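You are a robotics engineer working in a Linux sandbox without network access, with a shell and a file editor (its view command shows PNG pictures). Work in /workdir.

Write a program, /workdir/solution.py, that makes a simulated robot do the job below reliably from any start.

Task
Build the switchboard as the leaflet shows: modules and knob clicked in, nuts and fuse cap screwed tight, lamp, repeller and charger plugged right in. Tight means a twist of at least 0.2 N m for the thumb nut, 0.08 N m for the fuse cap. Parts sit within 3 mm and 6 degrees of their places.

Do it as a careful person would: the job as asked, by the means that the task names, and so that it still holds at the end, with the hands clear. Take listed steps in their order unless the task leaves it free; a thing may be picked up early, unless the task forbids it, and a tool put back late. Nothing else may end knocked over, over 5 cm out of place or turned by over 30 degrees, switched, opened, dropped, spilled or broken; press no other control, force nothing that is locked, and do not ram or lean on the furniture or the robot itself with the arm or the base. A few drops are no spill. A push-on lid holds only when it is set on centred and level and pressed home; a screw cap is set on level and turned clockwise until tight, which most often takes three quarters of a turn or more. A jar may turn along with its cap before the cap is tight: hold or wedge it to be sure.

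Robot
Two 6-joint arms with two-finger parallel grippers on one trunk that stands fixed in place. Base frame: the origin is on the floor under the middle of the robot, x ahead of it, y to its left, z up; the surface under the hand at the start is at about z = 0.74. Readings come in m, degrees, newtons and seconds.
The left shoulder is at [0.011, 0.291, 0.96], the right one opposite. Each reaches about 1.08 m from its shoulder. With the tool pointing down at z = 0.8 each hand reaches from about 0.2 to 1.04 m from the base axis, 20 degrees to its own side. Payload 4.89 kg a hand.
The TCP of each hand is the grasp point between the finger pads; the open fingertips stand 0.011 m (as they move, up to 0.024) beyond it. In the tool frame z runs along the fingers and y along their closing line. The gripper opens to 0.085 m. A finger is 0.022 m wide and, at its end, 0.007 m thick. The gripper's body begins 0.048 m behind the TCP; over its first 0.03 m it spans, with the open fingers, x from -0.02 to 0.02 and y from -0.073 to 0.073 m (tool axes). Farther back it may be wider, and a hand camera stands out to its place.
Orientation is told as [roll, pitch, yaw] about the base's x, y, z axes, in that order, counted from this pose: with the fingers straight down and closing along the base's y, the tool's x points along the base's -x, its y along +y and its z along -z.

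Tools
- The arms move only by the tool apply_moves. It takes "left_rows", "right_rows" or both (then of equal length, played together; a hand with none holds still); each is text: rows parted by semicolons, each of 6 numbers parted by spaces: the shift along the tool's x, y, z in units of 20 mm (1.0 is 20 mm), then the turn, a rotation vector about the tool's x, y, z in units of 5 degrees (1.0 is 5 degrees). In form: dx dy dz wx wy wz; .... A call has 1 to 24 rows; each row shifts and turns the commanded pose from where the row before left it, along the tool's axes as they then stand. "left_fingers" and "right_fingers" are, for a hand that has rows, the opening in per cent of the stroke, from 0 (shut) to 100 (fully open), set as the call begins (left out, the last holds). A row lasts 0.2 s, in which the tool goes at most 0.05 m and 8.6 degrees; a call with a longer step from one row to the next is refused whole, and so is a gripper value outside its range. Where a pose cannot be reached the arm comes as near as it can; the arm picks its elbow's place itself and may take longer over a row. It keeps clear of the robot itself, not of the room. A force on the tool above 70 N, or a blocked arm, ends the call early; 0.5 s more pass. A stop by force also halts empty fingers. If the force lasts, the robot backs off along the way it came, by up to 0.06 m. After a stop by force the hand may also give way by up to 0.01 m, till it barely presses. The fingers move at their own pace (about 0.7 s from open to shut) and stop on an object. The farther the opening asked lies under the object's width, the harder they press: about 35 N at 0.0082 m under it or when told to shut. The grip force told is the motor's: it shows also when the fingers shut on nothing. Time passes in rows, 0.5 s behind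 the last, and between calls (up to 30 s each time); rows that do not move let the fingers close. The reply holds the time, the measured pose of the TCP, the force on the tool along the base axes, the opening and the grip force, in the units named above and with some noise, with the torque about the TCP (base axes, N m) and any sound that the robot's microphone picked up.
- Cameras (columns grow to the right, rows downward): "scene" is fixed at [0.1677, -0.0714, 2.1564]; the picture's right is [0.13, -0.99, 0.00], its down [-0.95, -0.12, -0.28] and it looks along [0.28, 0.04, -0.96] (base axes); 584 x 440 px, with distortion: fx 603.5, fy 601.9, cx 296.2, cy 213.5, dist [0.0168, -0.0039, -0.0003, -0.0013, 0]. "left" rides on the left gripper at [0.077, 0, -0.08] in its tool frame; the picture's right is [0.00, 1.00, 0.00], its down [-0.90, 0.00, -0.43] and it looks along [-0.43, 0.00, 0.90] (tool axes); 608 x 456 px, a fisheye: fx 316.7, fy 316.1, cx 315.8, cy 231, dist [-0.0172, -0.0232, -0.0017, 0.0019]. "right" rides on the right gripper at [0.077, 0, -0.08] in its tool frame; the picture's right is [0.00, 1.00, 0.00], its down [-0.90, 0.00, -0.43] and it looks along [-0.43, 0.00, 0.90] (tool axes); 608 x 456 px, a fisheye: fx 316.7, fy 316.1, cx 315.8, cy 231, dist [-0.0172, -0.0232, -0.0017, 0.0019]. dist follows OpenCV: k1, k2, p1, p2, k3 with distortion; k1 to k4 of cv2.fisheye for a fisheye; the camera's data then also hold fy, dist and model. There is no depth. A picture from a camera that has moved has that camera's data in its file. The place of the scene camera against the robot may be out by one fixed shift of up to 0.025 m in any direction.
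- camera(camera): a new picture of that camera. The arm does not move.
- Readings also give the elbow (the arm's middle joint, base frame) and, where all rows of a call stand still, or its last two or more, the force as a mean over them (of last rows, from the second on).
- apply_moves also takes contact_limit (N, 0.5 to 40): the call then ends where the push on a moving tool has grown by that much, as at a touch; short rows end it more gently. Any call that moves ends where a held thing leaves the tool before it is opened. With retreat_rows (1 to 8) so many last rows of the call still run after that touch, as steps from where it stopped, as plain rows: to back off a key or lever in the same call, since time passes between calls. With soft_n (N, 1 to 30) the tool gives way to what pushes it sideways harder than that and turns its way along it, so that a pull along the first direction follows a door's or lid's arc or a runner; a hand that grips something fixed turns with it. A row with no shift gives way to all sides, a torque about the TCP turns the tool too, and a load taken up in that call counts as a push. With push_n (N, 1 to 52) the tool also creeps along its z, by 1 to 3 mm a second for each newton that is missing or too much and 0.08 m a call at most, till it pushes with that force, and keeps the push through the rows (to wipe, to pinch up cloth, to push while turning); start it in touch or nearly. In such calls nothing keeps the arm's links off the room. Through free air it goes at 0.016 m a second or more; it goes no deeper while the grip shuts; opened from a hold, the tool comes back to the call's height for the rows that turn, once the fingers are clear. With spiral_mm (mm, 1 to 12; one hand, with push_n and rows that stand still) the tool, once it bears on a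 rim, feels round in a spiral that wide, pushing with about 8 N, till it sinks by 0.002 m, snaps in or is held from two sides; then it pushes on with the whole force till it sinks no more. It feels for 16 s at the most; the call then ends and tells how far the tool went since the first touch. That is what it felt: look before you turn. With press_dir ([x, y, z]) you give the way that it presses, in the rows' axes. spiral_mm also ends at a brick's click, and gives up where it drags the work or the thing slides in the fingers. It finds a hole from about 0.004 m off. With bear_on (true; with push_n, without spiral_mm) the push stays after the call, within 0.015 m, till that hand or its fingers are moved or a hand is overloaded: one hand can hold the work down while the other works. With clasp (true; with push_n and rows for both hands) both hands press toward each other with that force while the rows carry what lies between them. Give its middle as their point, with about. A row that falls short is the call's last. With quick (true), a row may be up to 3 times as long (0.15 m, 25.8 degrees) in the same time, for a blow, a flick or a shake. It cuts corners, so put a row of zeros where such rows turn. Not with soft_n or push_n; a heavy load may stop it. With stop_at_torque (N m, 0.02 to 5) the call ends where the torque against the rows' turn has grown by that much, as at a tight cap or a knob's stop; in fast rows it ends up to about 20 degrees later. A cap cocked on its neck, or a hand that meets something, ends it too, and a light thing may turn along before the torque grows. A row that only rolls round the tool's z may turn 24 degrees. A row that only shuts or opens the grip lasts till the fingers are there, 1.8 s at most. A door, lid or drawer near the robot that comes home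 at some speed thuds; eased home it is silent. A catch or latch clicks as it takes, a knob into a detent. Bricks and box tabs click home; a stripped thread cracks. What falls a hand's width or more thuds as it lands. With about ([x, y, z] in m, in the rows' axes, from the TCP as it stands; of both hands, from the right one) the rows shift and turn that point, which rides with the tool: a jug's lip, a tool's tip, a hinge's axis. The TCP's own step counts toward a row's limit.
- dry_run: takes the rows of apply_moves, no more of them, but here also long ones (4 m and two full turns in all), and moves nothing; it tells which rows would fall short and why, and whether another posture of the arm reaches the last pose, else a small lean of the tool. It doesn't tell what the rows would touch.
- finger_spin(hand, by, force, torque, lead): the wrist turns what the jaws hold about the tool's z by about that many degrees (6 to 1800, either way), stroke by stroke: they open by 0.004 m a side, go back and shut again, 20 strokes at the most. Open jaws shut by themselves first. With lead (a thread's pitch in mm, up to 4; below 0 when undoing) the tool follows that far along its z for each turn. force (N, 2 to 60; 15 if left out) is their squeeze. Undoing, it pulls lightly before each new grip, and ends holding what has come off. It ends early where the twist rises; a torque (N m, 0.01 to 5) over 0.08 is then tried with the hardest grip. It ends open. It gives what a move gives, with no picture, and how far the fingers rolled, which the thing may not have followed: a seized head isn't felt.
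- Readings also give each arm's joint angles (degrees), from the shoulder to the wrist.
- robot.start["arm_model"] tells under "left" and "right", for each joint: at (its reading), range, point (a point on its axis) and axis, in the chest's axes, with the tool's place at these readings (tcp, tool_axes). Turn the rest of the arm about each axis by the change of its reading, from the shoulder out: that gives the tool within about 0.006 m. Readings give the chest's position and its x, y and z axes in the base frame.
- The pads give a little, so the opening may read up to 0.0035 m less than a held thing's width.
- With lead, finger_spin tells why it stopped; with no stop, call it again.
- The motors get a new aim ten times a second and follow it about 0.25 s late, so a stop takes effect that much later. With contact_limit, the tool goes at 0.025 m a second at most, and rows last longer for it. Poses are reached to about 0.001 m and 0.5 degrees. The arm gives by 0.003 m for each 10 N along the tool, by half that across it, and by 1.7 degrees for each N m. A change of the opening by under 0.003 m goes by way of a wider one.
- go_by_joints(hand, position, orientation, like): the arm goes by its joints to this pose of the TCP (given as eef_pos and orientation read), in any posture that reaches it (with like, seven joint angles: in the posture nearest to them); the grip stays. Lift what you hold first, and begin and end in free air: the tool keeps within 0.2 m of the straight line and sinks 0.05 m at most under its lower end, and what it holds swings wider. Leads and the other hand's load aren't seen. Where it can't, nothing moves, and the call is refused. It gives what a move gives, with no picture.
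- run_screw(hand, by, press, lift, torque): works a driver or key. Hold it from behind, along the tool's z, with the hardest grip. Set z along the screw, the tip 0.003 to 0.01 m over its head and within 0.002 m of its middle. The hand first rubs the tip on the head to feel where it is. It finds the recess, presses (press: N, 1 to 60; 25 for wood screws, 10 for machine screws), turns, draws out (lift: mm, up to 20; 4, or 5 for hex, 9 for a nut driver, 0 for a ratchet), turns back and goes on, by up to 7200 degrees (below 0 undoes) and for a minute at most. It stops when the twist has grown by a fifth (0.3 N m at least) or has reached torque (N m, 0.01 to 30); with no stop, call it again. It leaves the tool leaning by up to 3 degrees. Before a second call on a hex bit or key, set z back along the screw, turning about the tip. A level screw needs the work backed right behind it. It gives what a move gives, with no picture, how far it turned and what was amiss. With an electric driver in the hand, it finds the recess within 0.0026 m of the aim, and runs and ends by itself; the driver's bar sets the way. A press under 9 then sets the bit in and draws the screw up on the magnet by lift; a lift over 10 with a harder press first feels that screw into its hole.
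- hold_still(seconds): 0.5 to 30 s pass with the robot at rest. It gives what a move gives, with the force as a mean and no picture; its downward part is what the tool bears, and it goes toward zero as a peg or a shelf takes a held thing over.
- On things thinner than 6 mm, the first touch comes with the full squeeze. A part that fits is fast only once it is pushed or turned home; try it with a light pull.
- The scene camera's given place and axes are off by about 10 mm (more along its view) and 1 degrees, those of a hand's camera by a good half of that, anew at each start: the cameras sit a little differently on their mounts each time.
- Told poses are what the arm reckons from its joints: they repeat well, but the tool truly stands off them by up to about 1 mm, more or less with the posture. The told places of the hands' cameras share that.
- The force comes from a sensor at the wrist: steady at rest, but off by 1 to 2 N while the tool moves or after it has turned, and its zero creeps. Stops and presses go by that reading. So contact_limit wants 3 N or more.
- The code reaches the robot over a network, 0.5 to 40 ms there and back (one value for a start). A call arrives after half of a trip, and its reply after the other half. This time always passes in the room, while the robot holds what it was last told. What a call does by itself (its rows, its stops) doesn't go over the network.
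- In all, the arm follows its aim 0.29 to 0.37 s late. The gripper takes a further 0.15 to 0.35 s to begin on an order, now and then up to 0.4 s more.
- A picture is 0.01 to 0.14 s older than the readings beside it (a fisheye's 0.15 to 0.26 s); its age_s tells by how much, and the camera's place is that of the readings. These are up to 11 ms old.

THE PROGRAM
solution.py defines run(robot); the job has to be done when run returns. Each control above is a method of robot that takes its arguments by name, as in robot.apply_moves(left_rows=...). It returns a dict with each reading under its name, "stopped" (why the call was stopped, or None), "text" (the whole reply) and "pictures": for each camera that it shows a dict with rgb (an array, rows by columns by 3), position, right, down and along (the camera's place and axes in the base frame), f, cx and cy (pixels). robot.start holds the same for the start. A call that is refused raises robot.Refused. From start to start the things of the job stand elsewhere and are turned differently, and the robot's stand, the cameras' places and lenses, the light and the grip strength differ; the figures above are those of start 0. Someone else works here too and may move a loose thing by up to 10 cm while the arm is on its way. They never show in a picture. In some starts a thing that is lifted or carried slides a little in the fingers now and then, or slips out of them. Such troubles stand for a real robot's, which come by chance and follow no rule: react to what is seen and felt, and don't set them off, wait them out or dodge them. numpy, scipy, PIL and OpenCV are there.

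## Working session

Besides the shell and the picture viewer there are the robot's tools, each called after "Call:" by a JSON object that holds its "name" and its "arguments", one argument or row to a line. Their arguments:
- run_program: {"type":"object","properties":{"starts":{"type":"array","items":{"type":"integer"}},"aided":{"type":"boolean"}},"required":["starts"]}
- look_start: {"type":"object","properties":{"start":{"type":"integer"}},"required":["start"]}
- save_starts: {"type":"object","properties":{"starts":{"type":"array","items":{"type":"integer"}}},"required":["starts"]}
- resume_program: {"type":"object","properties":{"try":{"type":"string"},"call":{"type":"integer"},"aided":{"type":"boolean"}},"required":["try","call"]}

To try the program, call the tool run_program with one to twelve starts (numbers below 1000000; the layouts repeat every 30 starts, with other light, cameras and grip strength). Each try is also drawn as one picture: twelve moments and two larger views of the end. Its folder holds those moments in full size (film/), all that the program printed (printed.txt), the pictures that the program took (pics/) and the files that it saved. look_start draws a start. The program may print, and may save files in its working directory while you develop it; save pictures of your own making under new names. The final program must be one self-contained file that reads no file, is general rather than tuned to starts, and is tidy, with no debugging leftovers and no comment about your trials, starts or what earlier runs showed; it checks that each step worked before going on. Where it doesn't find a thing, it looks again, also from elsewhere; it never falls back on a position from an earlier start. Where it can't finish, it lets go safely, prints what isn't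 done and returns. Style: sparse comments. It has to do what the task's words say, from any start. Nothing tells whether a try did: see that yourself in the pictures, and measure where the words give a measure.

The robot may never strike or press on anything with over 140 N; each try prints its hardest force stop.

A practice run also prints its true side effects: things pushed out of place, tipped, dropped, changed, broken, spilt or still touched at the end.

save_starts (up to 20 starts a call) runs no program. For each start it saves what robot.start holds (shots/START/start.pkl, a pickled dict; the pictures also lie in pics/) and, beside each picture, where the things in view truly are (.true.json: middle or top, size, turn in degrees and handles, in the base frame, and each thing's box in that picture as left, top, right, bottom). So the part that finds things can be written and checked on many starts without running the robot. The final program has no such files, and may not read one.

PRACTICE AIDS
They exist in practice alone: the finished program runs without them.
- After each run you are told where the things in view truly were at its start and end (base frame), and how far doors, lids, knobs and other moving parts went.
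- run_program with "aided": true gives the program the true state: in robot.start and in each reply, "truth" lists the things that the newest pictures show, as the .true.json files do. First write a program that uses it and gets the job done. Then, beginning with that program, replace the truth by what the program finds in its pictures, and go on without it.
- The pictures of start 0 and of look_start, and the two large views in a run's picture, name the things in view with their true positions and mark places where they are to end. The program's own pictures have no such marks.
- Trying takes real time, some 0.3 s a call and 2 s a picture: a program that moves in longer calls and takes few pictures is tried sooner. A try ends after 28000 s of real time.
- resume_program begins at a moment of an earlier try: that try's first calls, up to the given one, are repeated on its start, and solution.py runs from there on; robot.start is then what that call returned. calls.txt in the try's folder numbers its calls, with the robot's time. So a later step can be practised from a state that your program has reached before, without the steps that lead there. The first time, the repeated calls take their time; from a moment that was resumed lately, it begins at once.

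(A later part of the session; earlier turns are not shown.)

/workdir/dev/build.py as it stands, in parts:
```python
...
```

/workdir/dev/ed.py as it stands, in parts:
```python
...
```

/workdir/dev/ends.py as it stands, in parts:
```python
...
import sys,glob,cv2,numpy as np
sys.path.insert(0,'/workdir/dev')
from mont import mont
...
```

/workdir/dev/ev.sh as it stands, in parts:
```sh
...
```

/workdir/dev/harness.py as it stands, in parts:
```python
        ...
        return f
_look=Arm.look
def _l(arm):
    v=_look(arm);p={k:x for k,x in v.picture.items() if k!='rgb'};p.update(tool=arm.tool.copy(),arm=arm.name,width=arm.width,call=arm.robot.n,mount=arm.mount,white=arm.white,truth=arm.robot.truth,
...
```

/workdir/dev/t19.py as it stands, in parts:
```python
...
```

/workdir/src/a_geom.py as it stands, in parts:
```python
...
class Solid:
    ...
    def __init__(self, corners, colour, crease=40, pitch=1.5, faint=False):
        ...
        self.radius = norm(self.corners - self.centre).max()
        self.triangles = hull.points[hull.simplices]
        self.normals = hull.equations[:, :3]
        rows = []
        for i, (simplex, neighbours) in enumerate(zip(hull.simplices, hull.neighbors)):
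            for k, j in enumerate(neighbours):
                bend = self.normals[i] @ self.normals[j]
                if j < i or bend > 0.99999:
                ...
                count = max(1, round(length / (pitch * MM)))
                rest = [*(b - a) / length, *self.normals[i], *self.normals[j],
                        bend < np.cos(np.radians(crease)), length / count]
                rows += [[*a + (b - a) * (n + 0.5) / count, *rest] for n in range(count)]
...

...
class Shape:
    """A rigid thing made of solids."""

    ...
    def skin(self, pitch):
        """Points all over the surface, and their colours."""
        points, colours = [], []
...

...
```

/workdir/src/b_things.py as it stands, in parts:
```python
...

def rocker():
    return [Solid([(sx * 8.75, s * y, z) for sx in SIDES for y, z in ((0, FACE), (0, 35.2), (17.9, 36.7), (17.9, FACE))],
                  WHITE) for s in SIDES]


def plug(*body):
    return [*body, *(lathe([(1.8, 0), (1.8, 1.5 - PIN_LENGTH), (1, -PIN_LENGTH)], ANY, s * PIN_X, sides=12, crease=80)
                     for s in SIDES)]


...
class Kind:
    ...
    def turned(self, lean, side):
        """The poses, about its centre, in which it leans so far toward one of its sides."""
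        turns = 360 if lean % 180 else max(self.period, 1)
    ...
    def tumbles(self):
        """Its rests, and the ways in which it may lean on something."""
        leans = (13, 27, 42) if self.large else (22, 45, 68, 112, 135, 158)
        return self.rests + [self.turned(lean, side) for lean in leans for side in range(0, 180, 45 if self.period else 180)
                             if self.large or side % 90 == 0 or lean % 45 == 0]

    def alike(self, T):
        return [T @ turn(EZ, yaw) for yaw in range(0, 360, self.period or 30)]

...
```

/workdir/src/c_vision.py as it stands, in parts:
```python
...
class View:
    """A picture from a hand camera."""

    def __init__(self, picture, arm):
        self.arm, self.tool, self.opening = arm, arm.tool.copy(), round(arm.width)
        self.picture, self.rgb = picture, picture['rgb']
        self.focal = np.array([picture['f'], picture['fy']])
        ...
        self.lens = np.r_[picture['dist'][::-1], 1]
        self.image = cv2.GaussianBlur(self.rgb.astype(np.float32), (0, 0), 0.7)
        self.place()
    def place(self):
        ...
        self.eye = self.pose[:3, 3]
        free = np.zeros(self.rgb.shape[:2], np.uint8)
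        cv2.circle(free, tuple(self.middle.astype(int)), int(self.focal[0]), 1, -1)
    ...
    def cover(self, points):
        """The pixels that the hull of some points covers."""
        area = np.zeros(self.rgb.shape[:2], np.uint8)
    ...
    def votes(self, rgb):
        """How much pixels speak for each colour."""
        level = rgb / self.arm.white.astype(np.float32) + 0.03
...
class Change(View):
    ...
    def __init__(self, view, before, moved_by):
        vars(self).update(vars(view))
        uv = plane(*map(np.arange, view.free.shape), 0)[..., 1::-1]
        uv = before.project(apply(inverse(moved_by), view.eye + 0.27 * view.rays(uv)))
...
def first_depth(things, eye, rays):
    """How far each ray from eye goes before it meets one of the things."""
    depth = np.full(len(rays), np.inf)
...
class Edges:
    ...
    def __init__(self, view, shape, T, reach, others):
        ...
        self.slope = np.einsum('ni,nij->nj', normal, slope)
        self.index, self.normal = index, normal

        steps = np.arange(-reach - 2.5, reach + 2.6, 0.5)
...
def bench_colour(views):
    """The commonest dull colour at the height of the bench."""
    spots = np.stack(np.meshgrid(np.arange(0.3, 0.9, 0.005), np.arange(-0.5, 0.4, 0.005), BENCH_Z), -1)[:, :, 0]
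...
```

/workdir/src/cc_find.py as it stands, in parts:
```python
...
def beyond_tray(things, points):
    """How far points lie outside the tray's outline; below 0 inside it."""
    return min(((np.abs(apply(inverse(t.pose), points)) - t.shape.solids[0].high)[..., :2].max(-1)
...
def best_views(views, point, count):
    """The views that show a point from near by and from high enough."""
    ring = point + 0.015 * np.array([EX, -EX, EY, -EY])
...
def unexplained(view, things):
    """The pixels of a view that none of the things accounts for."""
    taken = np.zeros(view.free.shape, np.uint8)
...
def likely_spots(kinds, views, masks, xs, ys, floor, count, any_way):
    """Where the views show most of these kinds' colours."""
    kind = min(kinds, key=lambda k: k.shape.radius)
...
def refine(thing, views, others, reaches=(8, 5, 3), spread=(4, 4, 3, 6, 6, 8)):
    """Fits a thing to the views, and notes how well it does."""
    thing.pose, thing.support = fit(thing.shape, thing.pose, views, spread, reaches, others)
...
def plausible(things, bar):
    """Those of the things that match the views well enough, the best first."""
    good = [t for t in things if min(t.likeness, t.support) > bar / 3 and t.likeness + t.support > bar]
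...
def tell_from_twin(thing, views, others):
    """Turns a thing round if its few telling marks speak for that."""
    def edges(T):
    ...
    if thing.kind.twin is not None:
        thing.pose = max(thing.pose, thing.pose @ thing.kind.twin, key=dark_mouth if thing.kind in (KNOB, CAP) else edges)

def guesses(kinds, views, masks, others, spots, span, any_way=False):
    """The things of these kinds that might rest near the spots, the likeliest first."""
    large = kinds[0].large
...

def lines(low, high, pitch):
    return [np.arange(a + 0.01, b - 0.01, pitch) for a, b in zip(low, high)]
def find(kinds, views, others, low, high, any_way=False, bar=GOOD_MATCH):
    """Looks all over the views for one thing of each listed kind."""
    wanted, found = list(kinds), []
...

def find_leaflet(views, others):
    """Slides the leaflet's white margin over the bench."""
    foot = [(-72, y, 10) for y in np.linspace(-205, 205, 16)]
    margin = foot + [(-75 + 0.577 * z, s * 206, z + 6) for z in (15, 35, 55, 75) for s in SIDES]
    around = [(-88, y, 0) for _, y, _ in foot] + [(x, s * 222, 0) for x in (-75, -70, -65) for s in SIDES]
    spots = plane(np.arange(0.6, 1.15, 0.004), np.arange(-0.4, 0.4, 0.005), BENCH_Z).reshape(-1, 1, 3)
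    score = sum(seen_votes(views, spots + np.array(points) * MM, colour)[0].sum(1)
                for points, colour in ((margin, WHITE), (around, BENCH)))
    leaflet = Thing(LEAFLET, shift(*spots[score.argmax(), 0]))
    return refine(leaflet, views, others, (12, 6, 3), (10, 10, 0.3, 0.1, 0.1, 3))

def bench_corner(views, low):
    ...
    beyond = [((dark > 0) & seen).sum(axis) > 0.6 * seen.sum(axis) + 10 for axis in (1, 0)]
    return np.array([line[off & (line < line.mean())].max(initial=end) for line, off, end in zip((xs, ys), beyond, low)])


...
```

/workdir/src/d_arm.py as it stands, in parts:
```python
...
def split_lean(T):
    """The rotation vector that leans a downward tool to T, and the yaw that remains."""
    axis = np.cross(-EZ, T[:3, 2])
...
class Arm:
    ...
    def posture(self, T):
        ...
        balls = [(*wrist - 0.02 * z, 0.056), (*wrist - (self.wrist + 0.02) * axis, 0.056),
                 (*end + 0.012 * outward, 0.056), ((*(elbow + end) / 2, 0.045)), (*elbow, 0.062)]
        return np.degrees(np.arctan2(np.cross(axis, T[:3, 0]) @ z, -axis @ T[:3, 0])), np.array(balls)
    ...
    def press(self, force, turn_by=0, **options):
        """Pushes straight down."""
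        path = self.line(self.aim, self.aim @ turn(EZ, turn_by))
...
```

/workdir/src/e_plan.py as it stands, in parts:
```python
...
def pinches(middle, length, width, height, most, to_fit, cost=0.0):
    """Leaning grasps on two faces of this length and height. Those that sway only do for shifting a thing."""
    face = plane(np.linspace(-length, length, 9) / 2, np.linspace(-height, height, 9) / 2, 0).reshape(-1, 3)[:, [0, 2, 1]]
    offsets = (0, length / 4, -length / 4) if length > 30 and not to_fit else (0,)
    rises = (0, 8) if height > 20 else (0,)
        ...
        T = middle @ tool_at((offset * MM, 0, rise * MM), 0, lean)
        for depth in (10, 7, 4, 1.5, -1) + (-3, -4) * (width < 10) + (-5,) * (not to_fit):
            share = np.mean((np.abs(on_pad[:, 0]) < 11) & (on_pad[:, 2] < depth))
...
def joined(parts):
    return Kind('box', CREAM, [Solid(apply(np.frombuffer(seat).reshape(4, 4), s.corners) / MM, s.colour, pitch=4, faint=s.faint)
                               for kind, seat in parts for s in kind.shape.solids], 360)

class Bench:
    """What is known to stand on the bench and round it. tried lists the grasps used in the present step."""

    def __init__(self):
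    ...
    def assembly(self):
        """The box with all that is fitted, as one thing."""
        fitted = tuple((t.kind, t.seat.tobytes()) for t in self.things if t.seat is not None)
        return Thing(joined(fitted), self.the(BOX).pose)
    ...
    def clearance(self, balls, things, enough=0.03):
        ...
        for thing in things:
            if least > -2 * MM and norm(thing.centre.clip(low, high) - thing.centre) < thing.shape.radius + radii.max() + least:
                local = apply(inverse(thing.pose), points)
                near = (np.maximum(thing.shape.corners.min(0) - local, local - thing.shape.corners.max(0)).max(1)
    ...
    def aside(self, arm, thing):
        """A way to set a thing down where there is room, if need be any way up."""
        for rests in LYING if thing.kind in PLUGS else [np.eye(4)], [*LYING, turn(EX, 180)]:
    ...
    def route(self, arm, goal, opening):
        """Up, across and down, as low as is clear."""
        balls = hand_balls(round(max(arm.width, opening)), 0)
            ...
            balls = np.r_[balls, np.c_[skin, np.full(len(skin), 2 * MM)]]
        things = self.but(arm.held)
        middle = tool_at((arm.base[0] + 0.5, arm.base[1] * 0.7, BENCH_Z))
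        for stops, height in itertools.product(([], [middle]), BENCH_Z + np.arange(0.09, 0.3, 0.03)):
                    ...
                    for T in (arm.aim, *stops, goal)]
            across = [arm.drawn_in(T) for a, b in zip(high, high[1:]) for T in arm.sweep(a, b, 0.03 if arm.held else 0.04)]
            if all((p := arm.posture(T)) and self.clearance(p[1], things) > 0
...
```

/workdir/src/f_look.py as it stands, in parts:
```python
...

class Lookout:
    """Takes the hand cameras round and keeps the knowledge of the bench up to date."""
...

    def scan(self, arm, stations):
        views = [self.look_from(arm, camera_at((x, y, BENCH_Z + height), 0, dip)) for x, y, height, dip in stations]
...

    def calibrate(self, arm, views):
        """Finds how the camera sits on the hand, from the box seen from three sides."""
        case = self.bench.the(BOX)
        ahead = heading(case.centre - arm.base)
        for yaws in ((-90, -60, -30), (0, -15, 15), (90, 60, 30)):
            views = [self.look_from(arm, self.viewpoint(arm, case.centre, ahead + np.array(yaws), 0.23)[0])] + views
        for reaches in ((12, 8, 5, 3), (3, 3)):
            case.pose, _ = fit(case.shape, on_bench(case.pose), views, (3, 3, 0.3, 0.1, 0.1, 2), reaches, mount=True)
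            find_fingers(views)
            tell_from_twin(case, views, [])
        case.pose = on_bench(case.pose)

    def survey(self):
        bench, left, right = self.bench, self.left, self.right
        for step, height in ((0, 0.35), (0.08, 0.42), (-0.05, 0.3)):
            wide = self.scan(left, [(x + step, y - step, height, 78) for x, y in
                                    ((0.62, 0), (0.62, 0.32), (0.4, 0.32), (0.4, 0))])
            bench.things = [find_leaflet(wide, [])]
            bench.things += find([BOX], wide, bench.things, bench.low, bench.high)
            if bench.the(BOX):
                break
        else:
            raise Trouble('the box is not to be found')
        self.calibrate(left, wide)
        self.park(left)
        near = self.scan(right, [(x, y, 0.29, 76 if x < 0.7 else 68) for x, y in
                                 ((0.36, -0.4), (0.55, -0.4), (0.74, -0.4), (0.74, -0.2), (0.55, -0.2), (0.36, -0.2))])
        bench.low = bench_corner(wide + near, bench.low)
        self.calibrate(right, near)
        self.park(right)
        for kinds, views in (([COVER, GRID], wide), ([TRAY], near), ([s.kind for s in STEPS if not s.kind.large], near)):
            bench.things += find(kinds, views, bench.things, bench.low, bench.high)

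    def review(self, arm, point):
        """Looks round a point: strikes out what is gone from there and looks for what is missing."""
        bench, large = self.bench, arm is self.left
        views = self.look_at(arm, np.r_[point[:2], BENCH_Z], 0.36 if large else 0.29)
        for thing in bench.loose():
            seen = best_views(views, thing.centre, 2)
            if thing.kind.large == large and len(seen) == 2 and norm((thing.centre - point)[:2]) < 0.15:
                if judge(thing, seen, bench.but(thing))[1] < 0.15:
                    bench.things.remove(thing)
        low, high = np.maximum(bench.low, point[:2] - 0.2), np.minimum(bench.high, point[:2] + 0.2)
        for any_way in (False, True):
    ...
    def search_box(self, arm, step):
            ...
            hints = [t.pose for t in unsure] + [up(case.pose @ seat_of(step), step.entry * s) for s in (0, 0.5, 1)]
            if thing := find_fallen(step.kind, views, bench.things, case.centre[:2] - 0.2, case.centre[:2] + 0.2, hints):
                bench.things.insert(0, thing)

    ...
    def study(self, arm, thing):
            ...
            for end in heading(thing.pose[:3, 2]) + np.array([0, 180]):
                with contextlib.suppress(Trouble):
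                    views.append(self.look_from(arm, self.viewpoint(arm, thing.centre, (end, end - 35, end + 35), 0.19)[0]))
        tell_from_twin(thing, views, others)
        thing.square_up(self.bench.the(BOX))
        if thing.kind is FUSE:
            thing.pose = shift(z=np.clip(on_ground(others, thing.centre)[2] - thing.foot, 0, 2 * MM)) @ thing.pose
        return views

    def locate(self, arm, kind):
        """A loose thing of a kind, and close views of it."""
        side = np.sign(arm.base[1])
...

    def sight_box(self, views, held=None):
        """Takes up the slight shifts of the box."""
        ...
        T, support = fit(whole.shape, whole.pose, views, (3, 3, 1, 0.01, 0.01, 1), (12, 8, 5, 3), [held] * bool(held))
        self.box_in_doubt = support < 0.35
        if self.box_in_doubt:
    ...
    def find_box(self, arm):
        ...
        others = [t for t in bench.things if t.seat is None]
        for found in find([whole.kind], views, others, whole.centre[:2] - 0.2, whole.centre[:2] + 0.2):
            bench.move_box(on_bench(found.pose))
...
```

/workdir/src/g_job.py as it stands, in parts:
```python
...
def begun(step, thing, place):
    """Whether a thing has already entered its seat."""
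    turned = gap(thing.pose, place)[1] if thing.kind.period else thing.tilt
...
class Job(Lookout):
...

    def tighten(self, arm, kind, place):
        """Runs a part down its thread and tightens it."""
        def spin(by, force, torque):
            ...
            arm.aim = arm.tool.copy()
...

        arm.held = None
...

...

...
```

```bash
cd /workdir && grep -L "^# parts tray" runs/0{28,29,3[0-7],39}*/log.txt; python - <<'E'
import sys,re;sys.path.insert(0,'/workdir/dev')
from ed import *
def nodoc(f,*starts):
    p='/workdir/'+f;s=open(p).read()
    for a in starts:
        s,n=re.subn(r' +"""'+re.escape(a)+r'[^\n]*"""\n(\n(?=    def))?','',s);assert n==1,(f,a,n)
    open(p,'w').write(s)
# a_geom
sub('src/a_geom.py',"""        self.triangles = hull.points[hull.simplices]
        self.normals = hull.equations[:, :3]
        rows = []""","        normals, rows = hull.equations[:, :3], []")
sub('src/a_geom.py',"self.normals[i] @ self.normals[j]","normals[i] @ normals[j]")
sub('src/a_geom.py',"""*self.normals[i], *self.normals[j],
                        bend""","*normals[i], *normals[j], bend")
nodoc('src/a_geom.py','A rigid thing made','Points all over')
# b_things
between('src/b_things.py',"def rocker","\n\ndef plug","""def rocker():
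    side_view = (0, FACE), (0, 35.2), (17.9, 36.7), (17.9, FACE)
    return [Solid([(sx * 8.75, s * y, z) for sx in SIDES for y, z in side_view], WHITE) for s in SIDES]
""")
between('src/b_things.py',"        return self.rests + [","\n    def alike","""        sides = (0, 45, 90, 135) if self.period else (0,)
        return self.rests + [self.turned(lean, side) for lean in leans for side in sides
                             if self.large or side % 90 == 0 or lean % 45 == 0]
""")
nodoc('src/b_things.py','The poses, about its centre','Its rests, and')
# c_vision
sub('src/c_vision.py',"self.picture, self.rgb = picture, picture['rgb']","self.size = picture['rgb'].shape[:2]")
sub('src/c_vision.py',"self.rgb.astype","picture['rgb'].astype")
s=open('/workdir/src/c_vision.py').read().replace('self.rgb.shape[:2]','self.size');open('/workdir/src/c_vision.py','w').write(s)
sub('src/c_vision.py',"        self.index, self.normal = index, normal\n","")
nodoc('src/c_vision.py','A picture from a hand','The pixels that the hull','How much pixels speak','How far each ray','The commonest')
# cc_find
sub('src/cc_find.py',"""        thing.pose = max(thing.pose, thing.pose @ thing.kind.twin, key=dark_mouth if thing.kind in (KNOB, CAP) else edges)""",
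"""        marks = dark_mouth if thing.kind in (KNOB, CAP) else edges
        thing.pose = max(thing.pose, thing.pose @ thing.kind.twin, key=marks)""")
sub('src/cc_find.py',"""    return np.array([line[off & (line < line.mean())].max(initial=end) for line, off, end in zip((xs, ys), beyond, low)])""",
"""    return np.array([line[off & (line < line.mean())].max(initial=end)
                     for line, off, end in zip((xs, ys), beyond, low)])""")
s=open('/workdir/src/cc_find.py').read().replace('view.free.shape','view.size').replace("def find_leaflet(views, others):","def find_leaflet(views):").replace("refine(leaflet, views, others,","refine(leaflet, views, [],");open('/workdir/src/cc_find.py','w').write(s)
sub('src/c_vision.py','view.free.shape','view.size')
nodoc('src/cc_find.py','How far points lie','The views that show','The pixels of a view','Where the views show most','Fits a thing to the views','Those of the things','Turns a thing round','Looks all over','Slides the leaflet','The things of these kinds')
# d_arm
nodoc('src/d_arm.py','Pushes straight','The rotation vector that')
sub('src/d_arm.py',"((*(elbow + end) / 2, 0.045))","(*(elbow + end) / 2, 0.045)")
# e_plan
sub('src/e_plan.py',"""    face = plane(np.linspace(-length, length, 9) / 2, np.linspace(-height, height, 9) / 2, 0).reshape(-1, 3)[:, [0, 2, 1]]
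""","""    face = np.array([(x * length, 0, z * height) for x, z in itertools.product(np.linspace(-0.5, 0.5, 9), repeat=2)])
    depths = (10, 7, 4, 1.5, -1) + (-3, -4) * (width < 10) + (-5,) * (not to_fit)
""")
sub('src/e_plan.py',"for depth in (10, 7, 4, 1.5, -1) + (-3, -4) * (width < 10) + (-5,) * (not to_fit):","for depth in depths:")
between('src/e_plan.py',"    return Kind('box', CREAM, [Solid(","\n\nclass Bench","""    solids = [Solid(apply(np.reshape(seat, (4, 4)), s.corners) / MM, s.colour, pitch=4, faint=s.faint)
              for kind, seat in parts for s in kind.shape.solids]
    return Kind('box', CREAM, solids, 360)
""")
sub('src/e_plan.py',"t.seat.tobytes()","tuple(t.seat.flat)")
sub('src/e_plan.py',"""            if least > -2 * MM and norm(thing.centre.clip(low, high) - thing.centre) < thing.shape.radius + radii.max() + least:
""","""            apart = norm(thing.centre.clip(low, high) - thing.centre) - thing.shape.radius - radii.max()
            if least > max(apart, -2 * MM):
""")
sub('src/e_plan.py',"""        things = self.but(arm.held)
""","""        things, step = self.but(arm.held), 0.03 if arm.held else 0.04
""")
sub('src/e_plan.py',"arm.sweep(a, b, 0.03 if arm.held else 0.04)","arm.sweep(a, b, step)")
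nodoc('src/e_plan.py','The box with all','A way to set a thing down where','Up, across')
# f_look
between('src/f_look.py',"    def scan(","    def review(",'''    def calibrate(self, arm, views):
        """Finds how the camera sits on the hand, from the box seen from three sides."""
        case = self.bench.the(BOX)
        ahead = heading(case.centre - arm.base)
        for yaws in ((-90, -60, -30), (0, -15, 15), (90, 60, 30)):
            views = [self.look_from(arm, self.viewpoint(arm, case.centre, ahead + np.array(yaws), 0.23)[0])] + views
        for reaches in ((12, 8, 5, 3), (3, 3)):
            start = on_bench(case.pose)
            case.pose, support = fit(case.shape, start, views, (3, 3, 0.3, 0.1, 0.1, 2), reaches, mount=True)
            find_fingers(views)
            tell_from_twin(case, views, [])
        case.pose = on_bench(case.pose)
        return support > 0.5

    def scan(self, arm, stations, earlier=None):
        bench, mount = self.bench, arm.mount
        for offset in (shift(), shift(0.08, -0.04, 0.07), shift(0.03, 0.06, 0.03)):
            with contextlib.suppress(Trouble):
                arm.mount = mount
                views = [self.look_from(arm, offset @ T) for T in stations]
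                find_fingers(views)
                arm.white = bench_colour(views)
                if earlier:
                    bench.low = bench_corner(earlier + views, bench.low)
                else:
                    bench.things = [find_leaflet(views)]
                    bench.things += find([BOX], views, bench.things, bench.low, bench.high)
                if bench.the(BOX) and self.calibrate(arm, views):
                    self.park(arm)
                    return views
        raise Trouble('there is no good sight of the box')

    def survey(self):
        def found(kinds, views):
            return find(kinds, views, bench.things, bench.low, bench.high)

        bench = self.bench
        wide = self.scan(self.left, LEFT_STATIONS)
        near = self.scan(self.right, RIGHT_STATIONS, wide)
        bench.things += found([COVER, GRID], wide)
        higher = [up(T, 60) for T in RIGHT_STATIONS]
        bench.things += found([TRAY], near) or found([TRAY], self.scan(self.right, higher, wide))
        bench.things += found([step.kind for step in STEPS if not step.kind.large], near)

''')
sub('src/f_look.py',"class Lookout:",'''LEFT_STATIONS = [camera_at((x, y, BENCH_Z + 0.35), 0, 78) for x, y in ((0.62, 0), (0.62, 0.32), (0.4, 0.32), (0.4, 0))]
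RIGHT_STATIONS = [camera_at((x, y, BENCH_Z + 0.29), 0, 76 if x < 0.7 else 68)
                  for x, y in ((0.36, -0.4), (0.55, -0.4), (0.74, -0.4), (0.74, -0.2), (0.55, -0.2), (0.36, -0.2))]


class Lookout:''')
sub('src/f_look.py',"""            if thing := find_fallen(step.kind, views, bench.things, case.centre[:2] - 0.2, case.centre[:2] + 0.2, hints):
""","""            if thing := find_fallen(step.kind, views, bench.things, *around(case.centre), hints):
""")
sub('src/f_look.py',"whole.centre[:2] - 0.2, whole.centre[:2] + 0.2","*around(whole.centre)")
sub('src/f_look.py',"np.maximum(bench.low, point[:2] - 0.2), np.minimum(bench.high, point[:2] + 0.2)","np.clip(around(point), bench.low, bench.high)")
sub('src/cc_find.py',"def lines(low","def around(point):\n    return point[:2] - 0.2, point[:2] + 0.2\n\n\ndef lines(low")
s=open('/workdir/src/cc_find.py').read().replace("    around = [(-88","    beside = [(-88").replace("(around, BENCH)","(beside, BENCH)");open('/workdir/src/cc_find.py','w').write(s)
sub('src/f_look.py',"""                    views.append(self.look_from(arm, self.viewpoint(arm, thing.centre, (end, end - 35, end + 35), 0.19)[0]))
""","""                    T, _ = self.viewpoint(arm, thing.centre, (end, end - 35, end + 35), 0.19)
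                    views.append(self.look_from(arm, T))
""")
between('src/f_look.py',"    def sight_box(","        self.box_in_doubt = support",'''    def sight_box(self, views, *in_front):
        whole = self.bench.assembly()
        T, support = fit(whole.shape, whole.pose, views, (3, 3, 1, 0.01, 0.01, 1), (12, 8, 5, 3), in_front)
''')
nodoc('src/f_look.py','A loose thing of a kind')
# g_job
between('src/g_job.py',"    def tighten(","    def prod(",'''    def tighten(self, arm, kind, place):
        def spin(by, force, torque):
            twist = arm.spin(by, force, torque)
            arm.move(tool_at((*arm.tool[:2, 3], level), split_lean(arm.tool)[1]))
            return twist

        arm.held = None
        squeeze, ample, least = TIGHTEN[kind]
        level = up(place @ grasps(kind, True)[0].pose, 2)[2, 3]
        for _ in range(5):
            if spin(800, 15, 0.08) and any(spin(45, squeeze, torque) >= least for torque in (ample, ample, least)):
                return
        raise Trouble(f'the {kind.name} does not come tight')

''')
s=open('/workdir/src/d_arm.py').read()+'''
    def spin(self, by, force, torque):
        """Screws down what the fingers hold. Gives the twist that stopped it, or 0."""
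        reply = self.read(self.robot.finger_spin(hand=self.name, by=by, force=force, torque=torque, lead=1))
        self.aim, stopped = self.tool.copy(), reply['stopped'] or ''
        slipped = re.search(r'about ([\\d.]+) N m', stopped)
        return float(slipped[1]) if slipped else torque * ('torque asked' in stopped)
''';open('/workdir/src/d_arm.py','w').write(s)
sub('src/g_job.py',"""        self.let_go(arm, 3)

    def carry_out(self, arm, step):
        trouble, arm.clicked = f'the {step.kind.name} cannot be brought upright', False
        self.noted, self.bar, self.bench.tried = None, GOOD_MATCH, []
        for _ in range(10):
            try:
""","""        with contextlib.suppress(Trouble):
            self.let_go(arm, 3)

    def carry_out(self, arm, step):
        self.noted, self.bar, self.bench.tried, arm.clicked = None, GOOD_MATCH, [], False
        for _ in range(10):
            trouble = f'the {step.kind.name} cannot be brought upright'
            try:
""")
nodoc('src/g_job.py','Whether a thing has already','Whether the views show a thing right','Counts a step as done','Gets the hand clear')
E
python dev/build.py; awk 'length>120{print FILENAME":"FNR": "length}' src/*.py; grep -c '"""' solution.py; grep -n -E "\.rgb|\.picture|e\.index|\.normals" src/*.py dev/lib.py dev/harness.py dev/pv.py dev/tsurvey.py dev/ends.py | cut -c1-200; cat dev/tsurvey.py | head -40
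```

```text
68
dev/lib.py:24:    A=np.array([[s,0,n/2-s*m[0]],[0,s,n/2-s*m[1]]]);im=gam(cv2.warpAffine(v.rgb[...,::-1].copy(),A,(n,n),flags=cv2.INTER_CUBIC))
dev/lib.py:35:    uv=v.project(np.array(c)+u[...,None]*-EY-t[...,None]*EX);im=gam((sample(v.rgb,uv)*(.3+.7*sample(v.free,uv)[...,None]))[...,::-1].astype(np.uint8)).copy()
dev/harness.py:27:    v=_look(arm);p={k:x for k,x in v.picture.items() if k!='rgb'};p.update(tool=arm.tool.copy(),arm=arm.name,width=arm.width,call=arm.robot.n,mount=arm.mount,white=arm.white,truth=ar
dev/pv.py:12:    im=gam(cv2.warpAffine(v.rgb[...,::-1].copy(),A,(int(s*(x1-x0)),int(s*(y1-y0))),flags=cv2.INTER_CUBIC))
"""replays the survey's search on the pictures of recorded runs"""
from pv import *
def one(run):
    P=pics(run);C=pickle.load(open(f'/workdir/runs/{run}/chk.pkl','rb'))
    if 's0' not in C:return
    j=state(run,'s0');old=j.bench.things;n=sum(p['call']<=C['s0']['n'] for p in P)
    if n!=16:return print(run,'pics',n)
    V=[]
    for p in P[:16]:
        a=getattr(j,p['arm']);V.append(pview(dict(p,mount=a.mount,white=a.white)))
    wide,near=V[:4],V[7:13];low=bench_corner(wide+near,np.array([.2,-.7]));th=old[:2];t0=time.time()
    for kinds,views in (([COVER,GRID],wide),([TRAY],near),([s.kind for s in STEPS if not s.kind.large],near)):th=th+find(kinds,views,th,low,low+BENCH_SIZE)
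    msg=[]
    if norm(low-j.bench.low)>.004:msg.append(f'low {low}')
    b=Bench();b.things=th
    msg+=['MISSING '+k.name for k in b.missing().elements()]
    for t in th[2:]:
        d=min((norm(o.centre-t.centre) for o in old if o.kind is t.kind),default=1)
        if d>.004:msg.append(f'{t.kind.name} moved {d*1e3:.0f} to {(t.centre*1e3).round()}')
        if t.kind is not FUSE and t.support+t.likeness<1.15:msg.append(f'({t.kind.name} s{t.support:.2f} l{t.likeness:.2f})')
    print(run,'%.0fs'%(time.time()-t0),'; '.join(msg))
colour_table()
runs=sys.argv[1:] or [f.split('/')[-2] for f in sorted(glob.glob('/workdir/runs/0*_start*/pics.pkl')) if f.split('/')[-2]>='028']
pmap(one,runs)
```

```bash
cd /workdir && sed -n 1,14p dev/lib.py | cut -c1-200; python - <<'E'
import sys,re;sys.path.insert(0,'/workdir/dev')
from ed import *
sub('dev/harness.py',"_look=Arm.look\n","_vi=View.__init__\ndef _vinit(v,p,a):_vi(v,p,a);v.picture={k:x for k,x in p.items() if k!='rgb'}\nView.__init__=_vinit\n_look=Arm.look\n")
open('/workdir/dev/lib.py','a').write("\n_vi=View.__init__\ndef _vinit(v,p,a):_vi(v,p,a);v.picture=p;v.rgb=p['rgb']\nView.__init__=_vinit\n")
E
timeout 500 python dev/tsurvey.py 034_start91 034_start118 034_start101; python dev/t19.py 2>&1 | tail -3; python dev/build.py dev/e0.py; python -c "import ast;ast.parse(open('solution.py').read())"
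```

```text
import os;os.environ.setdefault('OMP_NUM_THREADS','1');os.environ.setdefault('OPENBLAS_NUM_THREADS','1')
import glob,pickle,sys,time
sys.path.insert(0,'/workdir/dev')
for _f in sorted(glob.glob('/workdir/src/*.py')):exec(compile(open(_f).read(),_f,'exec'))
from mont import mont
from sv import survey as load_survey
cv2.setNumThreads(1)
np.set_printoptions(precision=2,suppress=True,linewidth=170)
class FakeArm:
    def __init__(s,name,mount=None):s.name=name;s.mount=MOUNT.copy() if mount is None else mount.copy();s.white=np.array([120.,125,105])
def mkview(p,arm):
    u,_,v=np.linalg.svd(np.array([p['right'],p['down'],p['along']]).T)
    arm.tool=p.get('tool',pose(u@v,p['position'])@inverse(MOUNT));arm.width=p.get('width',85.3);w=View(p,arm);w.tag=p.get('tag');return w
def load(n,cal=True):
034_start91 18s 
034_start118 19s 
034_start101 19s 
[ 631. -310.  751.  150.   90.    0.] 2.41 [-23.7   0.   26.2 180.  -60.   -0. ] 6 3 [ 389.   31.  842. -180.  -60. -144.]
[ 609. -310.  751.   30.   90.    0.] 2.39 [-23.7   0.   26.2 180.   60.  180. ] 6 3 [ 351.    3.  842. -180.   60. -144.]
3.636859178543091
```

Call:
{"name": "run_program", "arguments": {
  "starts": [120,128,134,135,136,138,140,143]
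}}

```text
start 120: the program ran to its end; ended at 1629 s after 602 calls; force stops 0; side effects: none; picture: runs/040_start120/film.png
truly, at the start (base frame, m): surface box middle [0.463, 0.035, 0.777], turned 125.0 degrees; module grid middle [0.498, 0.312, 0.756], turned 24.0 degrees; cover plate middle [0.703, 0.383, 0.772], turned -80.0 degrees; cartridge fuse middle [0.573, -0.447, 0.752], turned -96.0 degrees; socket module middle [0.688, -0.17, 0.764], turned -90.0 degrees; switch module middle [0.603, -0.155, 0.766], turned -90.0 degrees; switch module middle [0.603, -0.199, 0.766], turned -90.0 degrees; socket module middle [0.688, -0.245, 0.764], turned -90.0 degrees; fuse module middle [0.603, -0.243, 0.77], turned -90.0 degrees; pilot module middle [0.603, -0.287, 0.765], turned -90.0 degrees; dimmer module middle [0.603, -0.331, 0.771], turned -90.0 degrees; switch module middle [0.637, -0.455, 0.758], turned -14.0 degrees; socket module middle [0.688, -0.32, 0.764], turned -90.0 degrees; thumb nut middle [0.523, -0.165, 0.755], turned -90.0 degrees; thumb nut middle [0.457, -0.199, 0.747], turned -158.0 degrees; fuse cap middle [0.511, -0.342, 0.76], turned 31.0 degrees
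truly, at the end (base frame, m): surface box middle [0.463, 0.034, 0.777], turned 125.0 degrees; module grid middle [0.464, 0.034, 0.792], turned 125.0 degrees; cover plate middle [0.464, 0.034, 0.81], turned -55.0 degrees; cartridge fuse middle [0.525, 0.004, 0.823], turned -8.0 degrees; socket module middle [0.464, -0.024, 0.794], turned -55.0 degrees; switch module middle [0.43, 0.025, 0.795], turned -55.0 degrees; switch module middle [0.444, 0.006, 0.795], turned 125.0 degrees; socket module middle [0.409, 0.055, 0.794], turned -55.0 degrees; fuse module middle [0.525, 0.004, 0.8], turned 126.0 degrees; pilot module middle [0.512, 0.024, 0.794], turned -55.0 degrees; dimmer module middle [0.498, 0.044, 0.8], turned -55.0 degrees; switch module middle [0.484, 0.063, 0.795], turned 125.0 degrees; socket module middle [0.463, 0.092, 0.794], turned -55.0 degrees; thumb nut middle [0.412, 0.108, 0.812], turned -120.0 degrees; thumb nut middle [0.515, -0.039, 0.812], turned 164.0 degrees; fuse cap middle [0.525, 0.004, 0.827], turned 32.0 degrees
All parts are fitted.
calls 602 pics 157 real 2234 cpu 85 2 events MB 406

start 128: the program ran to its end; ended at 1966 s after 753 calls; force stops 0; side effects: none; picture: runs/040_start128/film.png
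truly, at the start (base frame, m): surface box middle [0.533, -0.056, 0.777], turned 178.0 degrees; module grid middle [0.485, 0.237, 0.756], turned 4.0 degrees; cover plate middle [0.686, 0.278, 0.772], turned -88.0 degrees; cartridge fuse middle [0.536, -0.533, 0.752], turned 94.0 degrees; socket module middle [0.688, -0.27, 0.764], turned -90.0 degrees; switch module middle [0.603, -0.255, 0.766], turned -90.0 degrees; switch module middle [0.603, -0.299, 0.766], turned -90.0 degrees; socket module middle [0.688, -0.345, 0.764], turned -90.0 degrees; fuse module middle [0.603, -0.343, 0.77], turned -90.0 degrees; pilot module middle [0.603, -0.387, 0.765], turned -90.0 degrees; dimmer module middle [0.624, -0.458, 0.771], turned -31.0 degrees; switch module middle [0.598, -0.548, 0.758], turned -152.0 degrees; socket module middle [0.688, -0.42, 0.764], turned -90.0 degrees; thumb nut middle [0.517, -0.223, 0.751], turned 69.0 degrees; thumb nut middle [0.446, -0.345, 0.747], turned -144.0 degrees; fuse cap middle [0.51, -0.407, 0.76], turned 13.0 degrees
truly, at the end (base frame, m): surface box middle [0.533, -0.056, 0.777], turned 178.0 degrees; module grid middle [0.533, -0.056, 0.792], turned 178.0 degrees; cover plate middle [0.533, -0.056, 0.81], turned -2.0 degrees; cartridge fuse middle [0.594, -0.025, 0.823], turned -176.0 degrees; socket module middle [0.58, -0.091, 0.794], turned -2.0 degrees; switch module middle [0.522, -0.023, 0.795], turned 178.0 degrees; switch module middle [0.544, -0.089, 0.795], turned -2.0 degrees; socket module middle [0.484, -0.088, 0.794], turned -2.0 degrees; fuse module middle [0.594, -0.025, 0.8], turned -1.0 degrees; pilot module middle [0.57, -0.024, 0.794], turned -2.0 degrees; dimmer module middle [0.546, -0.024,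 0.8], turned -2.0 degrees; switch module middle [0.52, -0.089, 0.795], turned 179.0 degrees; socket module middle [0.486, -0.022, 0.794], turned -2.0 degrees; thumb nut middle [0.623, -0.059, 0.812], turned 0.0 degrees; thumb nut middle [0.443, -0.053, 0.812], turned -128.0 degrees; fuse cap middle [0.594, -0.025, 0.827], turned 47.0 degrees
All parts are fitted.
calls 753 pics 191 real 2445 cpu 115 14 events MB 403

start 134: the program ran to its end; ended at 1641 s after 626 calls; force stops 0; side effects: none; picture: runs/040_start134/film.png
truly, at the start (base frame, m): surface box middle [0.54, 0.024, 0.777], turned -1.0 degrees; module grid middle [0.593, 0.276, 0.759], turned -57.0 degrees; cover plate middle [0.801, 0.281, 0.772], turned -90.0 degrees; cartridge fuse middle [0.682, -0.445, 0.752], turned -128.0 degrees; socket module middle [0.774, -0.151, 0.764], turned -49.0 degrees; switch module middle [0.703, -0.155, 0.766], turned -90.0 degrees; switch module middle [0.703, -0.199, 0.766], turned -90.0 degrees; socket module middle [0.772, -0.236, 0.764], turned 131.0 degrees; fuse module middle [0.703, -0.243, 0.77], turned -90.0 degrees; pilot module middle [0.703, -0.287, 0.765], turned -90.0 degrees; dimmer module middle [0.703, -0.331, 0.771], turned -90.0 degrees; switch module middle [0.773, -0.502, 0.758], turned 124.0 degrees; socket module middle [0.78, -0.357, 0.764], turned 58.0 degrees; thumb nut middle [0.47, -0.12, 0.747], turned -155.0 degrees; thumb nut middle [0.574, -0.225, 0.75], turned 99.0 degrees; fuse cap middle [0.597, -0.3, 0.76], turned -157.0 degrees
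truly, at the end (base frame, m): surface box middle [0.54, 0.024, 0.777], turned -1.0 degrees; module grid middle [0.54, 0.024, 0.792], turned -1.0 degrees; cover plate middle [0.54, 0.024, 0.81], turned -1.0 degrees; cartridge fuse middle [0.48, -0.009, 0.822], turned -34.0 degrees; socket module middle [0.493, 0.058, 0.794], turned -1.0 degrees; switch module middle [0.553, 0.056, 0.795], turned 179.0 degrees; switch module middle [0.529, 0.057, 0.795], turned 180.0 degrees; socket module middle [0.589, 0.056, 0.794], turned 179.0 degrees; fuse module middle [0.48, -0.008, 0.799], turned -180.0 degrees; pilot module middle [0.504, -0.009, 0.794], turned -1.0 degrees; dimmer module middle [0.528, -0.009, 0.8], turned -1.0 degrees; switch module middle [0.552, -0.009, 0.795], turned 179.0 degrees; socket module middle [0.588, -0.01, 0.794], turned 179.0 degrees; thumb nut middle [0.63, 0.023, 0.812], turned 151.0 degrees; thumb nut middle [0.45, 0.026, 0.812], turned 117.0 degrees; fuse cap middle [0.48, -0.008, 0.827], turned -155.0 degrees
All parts are fitted.
calls 626 pics 170 real 2130 cpu 77 8 events MB 407

start 135: the program ran to its end; ended at 1645 s after 640 calls; force stops 0; side effects: none; picture: runs/040_start135/film.png
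truly, at the start (base frame, m): surface box middle [0.615, 0.058, 0.777], turned -4.0 degrees; module grid middle [0.486, 0.367, 0.758], turned 50.0 degrees; cover plate middle [0.709, 0.343, 0.772], turned -95.0 degrees; cartridge fuse middle [0.66, -0.451, 0.752], turned -8.0 degrees; socket module middle [0.683, -0.158, 0.764], turned -60.0 degrees; switch module middle [0.599, -0.114, 0.763], turned 10.0 degrees; switch module middle [0.603, -0.199, 0.766], turned -90.0 degrees; socket module middle [0.701, -0.254, 0.764], turned -93.0 degrees; fuse module middle [0.603, -0.243, 0.77], turned -90.0 degrees; pilot module middle [0.603, -0.287, 0.765], turned -90.0 degrees; dimmer module middle [0.603, -0.331, 0.771], turned -90.0 degrees; switch module middle [0.653, -0.507, 0.758], turned -99.0 degrees; socket module middle [0.686, -0.342, 0.764], turned -127.0 degrees; thumb nut middle [0.526, -0.187, 0.755], turned 146.0 degrees; thumb nut middle [0.502, -0.239, 0.755], turned 61.0 degrees; fuse cap middle [0.516, -0.345, 0.76], turned 143.0 degrees
truly, at the end (base frame, m): surface box middle [0.614, 0.057, 0.777], turned -4.0 degrees; module grid middle [0.614, 0.057, 0.792], turned -4.0 degrees; cover plate middle [0.614, 0.057, 0.81], turned 176.0 degrees; cartridge fuse middle [0.551, 0.03, 0.823], turned 87.0 degrees; socket module middle [0.568, 0.094, 0.794], turned -4.0 degrees; switch module middle [0.604, 0.092, 0.795], turned -5.0 degrees; switch module middle [0.628, 0.09, 0.795], turned 176.0 degrees; socket module middle [0.664, 0.087, 0.794], turned -4.0 degrees; fuse module middle [0.551, 0.029, 0.8], turned -4.0 degrees; pilot module middle [0.575, 0.028, 0.794], turned -4.0 degrees; dimmer module middle [0.599, 0.026, 0.8], turned -4.0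 degrees; switch module middle [0.623, 0.023, 0.795], turned 176.0 degrees; socket module middle [0.659, 0.021, 0.794], turned 175.0 degrees; thumb nut middle [0.524, 0.064, 0.812], turned 163.0 degrees; thumb nut middle [0.704, 0.051, 0.812], turned 32.0 degrees; fuse cap middle [0.551, 0.029, 0.827], turned 174.0 degrees
All parts are fitted.
calls 640 pics 167 real 2152 cpu 76 6 events MB 409

start 136: the program ran to its end; ended at 1656 s after 627 calls; force stops 0; side effects: none; picture: runs/040_start136/film.png
truly, at the start (base frame, m): surface box middle [0.665, -0.047, 0.777], turned -84.0 degrees; module grid middle [0.44, 0.31, 0.752], turned 100.0 degrees; cover plate middle [0.785, 0.266, 0.758], turned -177.0 degrees; cartridge fuse middle [0.481, -0.564, 0.752], turned 177.0 degrees; socket module middle [0.688, -0.27, 0.764], turned -90.0 degrees; switch module middle [0.601, -0.235, 0.766], turned 111.0 degrees; switch module middle [0.575, -0.302, 0.766], turned -86.0 degrees; socket module middle [0.688, -0.345, 0.764], turned -90.0 degrees; fuse module middle [0.603, -0.343, 0.77], turned -90.0 degrees; pilot module middle [0.603, -0.387, 0.765], turned -90.0 degrees; dimmer module middle [0.603, -0.431, 0.771], turned -90.0 degrees; switch module middle [0.533, -0.557, 0.758], turned 132.0 degrees; socket module middle [0.688, -0.42, 0.764], turned -90.0 degrees; thumb nut middle [0.41, -0.26, 0.747], turned -114.0 degrees; thumb nut middle [0.49, -0.347, 0.755], turned -97.0 degrees; fuse cap middle [0.456, -0.406, 0.751], turned -91.0 degrees
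truly, at the end (base frame, m): surface box middle [0.665, -0.047, 0.777], turned -84.0 degrees; module grid middle [0.665, -0.047, 0.792], turned -84.0 degrees; cover plate middle [0.665, -0.047, 0.81], turned 95.0 degrees; cartridge fuse middle [0.626, 0.009, 0.823], turned -64.0 degrees; socket module middle [0.693, 0.004, 0.794], turned -85.0 degrees; switch module middle [0.697, -0.032, 0.796], turned -84.0 degrees; switch module middle [0.634, -0.062, 0.795], turned 95.0 degrees; socket module middle [0.703, -0.092, 0.794], turned -84.0 degrees; fuse module middle [0.627, 0.009, 0.8], turned 96.0 degrees; pilot module middle [0.629, -0.015, 0.794], turned 95.0 degrees; dimmer module middle [0.631, -0.039, 0.8], turned 96.0 degrees; switch module middle [0.7, -0.056, 0.795], turned -84.0 degrees; socket module middle [0.637, -0.098, 0.794], turned -84.0 degrees; thumb nut middle [0.656, 0.043, 0.812], turned -180.0 degrees; thumb nut middle [0.674, -0.136, 0.812], turned -91.0 degrees; fuse cap middle [0.627, 0.009, 0.827], turned -120.0 degrees
All parts are fitted.
calls 627 pics 161 real 2261 cpu 72 2 events MB 404

start 138: the program ran to its end; ended at 1709 s after 636 calls; force stops 0; side effects: none; picture: runs/040_start138/film.png
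truly, at the start (base frame, m): surface box middle [0.466, 0.041, 0.777], turned -146.0 degrees; module grid middle [0.486, 0.357, 0.757], turned -45.0 degrees; cover plate middle [0.722, 0.347, 0.772], turned -88.0 degrees; cartridge fuse middle [0.33, -0.342, 0.752], turned 120.0 degrees; socket module middle [0.708, -0.158, 0.764], turned -77.0 degrees; switch module middle [0.603, -0.155, 0.766], turned -90.0 degrees; switch module middle [0.603, -0.199, 0.766], turned -90.0 degrees; socket module middle [0.698, -0.229, 0.764], turned 110.0 degrees; fuse module middle [0.603, -0.243, 0.77], turned -90.0 degrees; pilot module middle [0.603, -0.287, 0.765], turned -90.0 degrees; dimmer module middle [0.617, -0.332, 0.771], turned -90.0 degrees; switch module middle [0.573, -0.434, 0.758], turned -68.0 degrees; socket module middle [0.688, -0.32, 0.764], turned -90.0 degrees; thumb nut middle [0.533, -0.135, 0.755], turned 179.0 degrees; thumb nut middle [0.532, -0.209, 0.755], turned -69.0 degrees; fuse cap middle [0.404, -0.348, 0.752], turned -12.0 degrees
truly, at the end (base frame, m): surface box middle [0.461, 0.04, 0.777], turned -145.0 degrees; module grid middle [0.461, 0.041, 0.792], turned -145.0 degrees; cover plate middle [0.46, 0.041, 0.81], turned -145.0 degrees; socket module middle [0.52, 0.042, 0.794], turned 35.0 degrees; switch module middle [0.471, 0.007, 0.795], turned -145.0 degrees; switch module middle [0.49, 0.021, 0.796], turned -144.0 degrees; socket module middle [0.441, -0.014, 0.794], turned -144.0 degrees; fuse module middle [0.491, 0.102, 0.8], turned -144.0 degrees; pilot module middle [0.471, 0.089, 0.794], turned -144.0 degrees; dimmer module middle [0.452, 0.074, 0.8], turned 36.0 degrees; switch module middle [0.433, 0.06,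 0.795], turned -145.0 degrees; socket module middle [0.403, 0.04, 0.794], turned 34.0 degrees; thumb nut middle [0.535, 0.093, 0.812], turned 154.0 degrees; thumb nut middle [0.388, -0.012, 0.812], turned -97.0 degrees; fuse cap middle [0.491, 0.102, 0.827], turned -11.0 degrees; dimmer knob middle [0.452, 0.074, 0.821], turned -60.0 degrees
All parts are fitted.
calls 636 pics 170 real 2239 cpu 102 8 events MB 410

start 140: the program ran to its end; ended at 1678 s after 618 calls; force stops 0; side effects: none; picture: runs/040_start140/film.png
truly, at the start (base frame, m): surface box middle [0.612, 0.025, 0.777], turned -5.0 degrees; module grid middle [0.492, 0.329, 0.756], turned 10.0 degrees; cover plate middle [0.683, 0.344, 0.772], turned -78.0 degrees; cartridge fuse middle [0.493, -0.371, 0.76], turned 178.0 degrees; socket module middle [0.691, -0.12, 0.762], turned 163.0 degrees; switch module middle [0.58, -0.143, 0.766], turned 113.0 degrees; switch module middle [0.603, -0.199, 0.766], turned -90.0 degrees; socket module middle [0.688, -0.245, 0.764], turned -90.0 degrees; fuse module middle [0.603, -0.243, 0.77], turned -90.0 degrees; pilot module middle [0.603, -0.287, 0.765], turned -90.0 degrees; dimmer module middle [0.603, -0.331, 0.771], turned -90.0 degrees; switch module middle [0.666, -0.481, 0.758], turned 147.0 degrees; socket module middle [0.688, -0.32, 0.764], turned -90.0 degrees; thumb nut middle [0.407, -0.122, 0.747], turned -71.0 degrees; thumb nut middle [0.529, -0.236, 0.755], turned -159.0 degrees; fuse cap middle [0.417, -0.216, 0.752], turned -160.0 degrees
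truly, at the end (base frame, m): surface box middle [0.61, 0.023, 0.777], turned -4.0 degrees; module grid middle [0.611, 0.022, 0.792], turned -4.0 degrees; cover plate middle [0.611, 0.023, 0.81], turned -4.0 degrees; cartridge fuse middle [0.549, -0.006, 0.823], turned -90.0 degrees; socket module middle [0.566, 0.059, 0.794], turned 176.0 degrees; switch module middle [0.621, -0.011, 0.795], turned 176.0 degrees; switch module middle [0.602, 0.056, 0.795], turned 175.0 degrees; socket module middle [0.661, 0.052, 0.794], turned -4.0 degrees; fuse module middle [0.549, -0.006, 0.8], turned -3.0 degrees; pilot module middle [0.573, -0.007, 0.794], turned -4.0 degrees; dimmer module middle [0.597, -0.009, 0.8], turned -4.0 degrees; switch module middle [0.626, 0.054, 0.795], turned 175.0 degrees; socket module middle [0.657, -0.014, 0.794], turned -4.0 degrees; thumb nut middle [0.7, 0.017, 0.812], turned -147.0 degrees; thumb nut middle [0.521, 0.03, 0.812], turned -179.0 degrees; fuse cap middle [0.549, -0.006, 0.827], turned -158.0 degrees
All parts are fitted.
calls 618 pics 161 real 2233 cpu 77 4 events MB 408

start 143: the program ran to its end; ended at 1590 s after 604 calls; force stops 0; side effects: none; picture: runs/040_start143/film.png
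truly, at the start (base frame, m): surface box middle [0.593, 0.029, 0.777], turned 177.0 degrees; module grid middle [0.528, 0.319, 0.756], turned -174.0 degrees; cover plate middle [0.724, 0.331, 0.772], turned -91.0 degrees; cartridge fuse middle [0.492, -0.405, 0.752], turned 171.0 degrees; socket module middle [0.717, -0.117, 0.762], turned 75.0 degrees; switch module middle [0.603, -0.155, 0.766], turned -90.0 degrees; switch module middle [0.603, -0.199, 0.766], turned -90.0 degrees; socket module middle [0.688, -0.245, 0.764], turned -90.0 degrees; fuse module middle [0.603, -0.243, 0.77], turned -90.0 degrees; pilot module middle [0.603, -0.287, 0.765], turned -90.0 degrees; dimmer module middle [0.615, -0.35, 0.771], turned 176.0 degrees; switch module middle [0.555, -0.464, 0.758], turned 173.0 degrees; socket module middle [0.688, -0.32, 0.764], turned -90.0 degrees; thumb nut middle [0.494, -0.162, 0.755], turned 3.0 degrees; thumb nut middle [0.55, -0.229, 0.755], turned 1.0 degrees; fuse cap middle [0.488, -0.302, 0.76], turned -84.0 degrees
truly, at the end (base frame, m): surface box middle [0.592, 0.028, 0.777], turned 177.0 degrees; module grid middle [0.591, 0.028, 0.792], turned 178.0 degrees; cover plate middle [0.591, 0.028, 0.81], turned 178.0 degrees; socket module middle [0.638, -0.007, 0.794], turned -2.0 degrees; switch module middle [0.58, 0.062, 0.795], turned 178.0 degrees; switch module middle [0.602, -0.005, 0.795], turned 178.0 degrees; socket module middle [0.542, -0.003, 0.794], turned -3.0 degrees; fuse module middle [0.652, 0.059, 0.8], turned 178.0 degrees; pilot module middle [0.628, 0.059, 0.795], turned 178.0 degrees; dimmer module middle [0.604, 0.061, 0.8], turned 178.0 degrees; switch module middle [0.578, -0.004, 0.795],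 turned -2.0 degrees; socket module middle [0.544, 0.063, 0.794], turned -2.0 degrees; thumb nut middle [0.502, 0.032, 0.812], turned 36.0 degrees; thumb nut middle [0.681, 0.024, 0.812], turned -69.0 degrees; fuse cap middle [0.652, 0.059, 0.827], turned 6.0 degrees; dimmer knob middle [0.604, 0.061, 0.821], turned 147.0 degrees
All parts are fitted.
calls 604 pics 157 real 2182 cpu 76 2 events MB 407
```

```bash
cd /workdir && dev/ev.sh 040 700; python dev/sounds.py 040 | cut -c1-160
```

```text
== 040_start120: 199:detour switch; 535:detour repeller; 
== 040_start128: 176:detour switch; 360:!nut slipped out; 367:box None; 379:detour nut; 433:detour nut FAILS; 453:detour nut FAILS; 473:detour nut; 479:!fingers missed the nut; 486:detour nut; 502:detour nut; 642:detour charger; 713:detour lamp; 
== 040_start134: 50:!grid slipped out; 57:box 21 164 27 -11 -8 -30 s77 l87; 225:detour switch; 377:!nut has moved; 384:gone nut; 
== 040_start135: 201:detour switch; 247:!fuse module has moved; 254:gone fuse module; 470:detour knob; 546:detour charger; 
== 040_start136: 478:detour fuse cap; 499:detour fuse cap; 
== 040_start138: 77:!white socket slipped out; 84:box -41 33 50 0 -27 -0 s85 l83; 163:does not sit black socket; 454:does not sit fuse; 525:detour charger; 594:detour lamp; 
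== 040_start140: 171:detour switch; 241:gone fuse module; 526:detour charger; 
== 040_start143: 173:detour switch; 508:detour charger; 
040_start120 18 lamp 13 {}
040_start128 18 lamp 13 {}
040_start134 18 lamp 13 {}
040_start135 18 lamp 13 {}
040_start136 18 lamp 13 {}
040_start138 18 lamp 13 {}
040_start140 18 lamp 13 {}
040_start143 18 lamp 13 {}
[(('snap', 'black socket'), 8), (('snap', 'charger'), 8), (('snap', 'dimmer'), 8), (('snap', 'fuse module'), 8), (('snap', 'knob'), 8), (('snap', 'lamp'), 8), (
```

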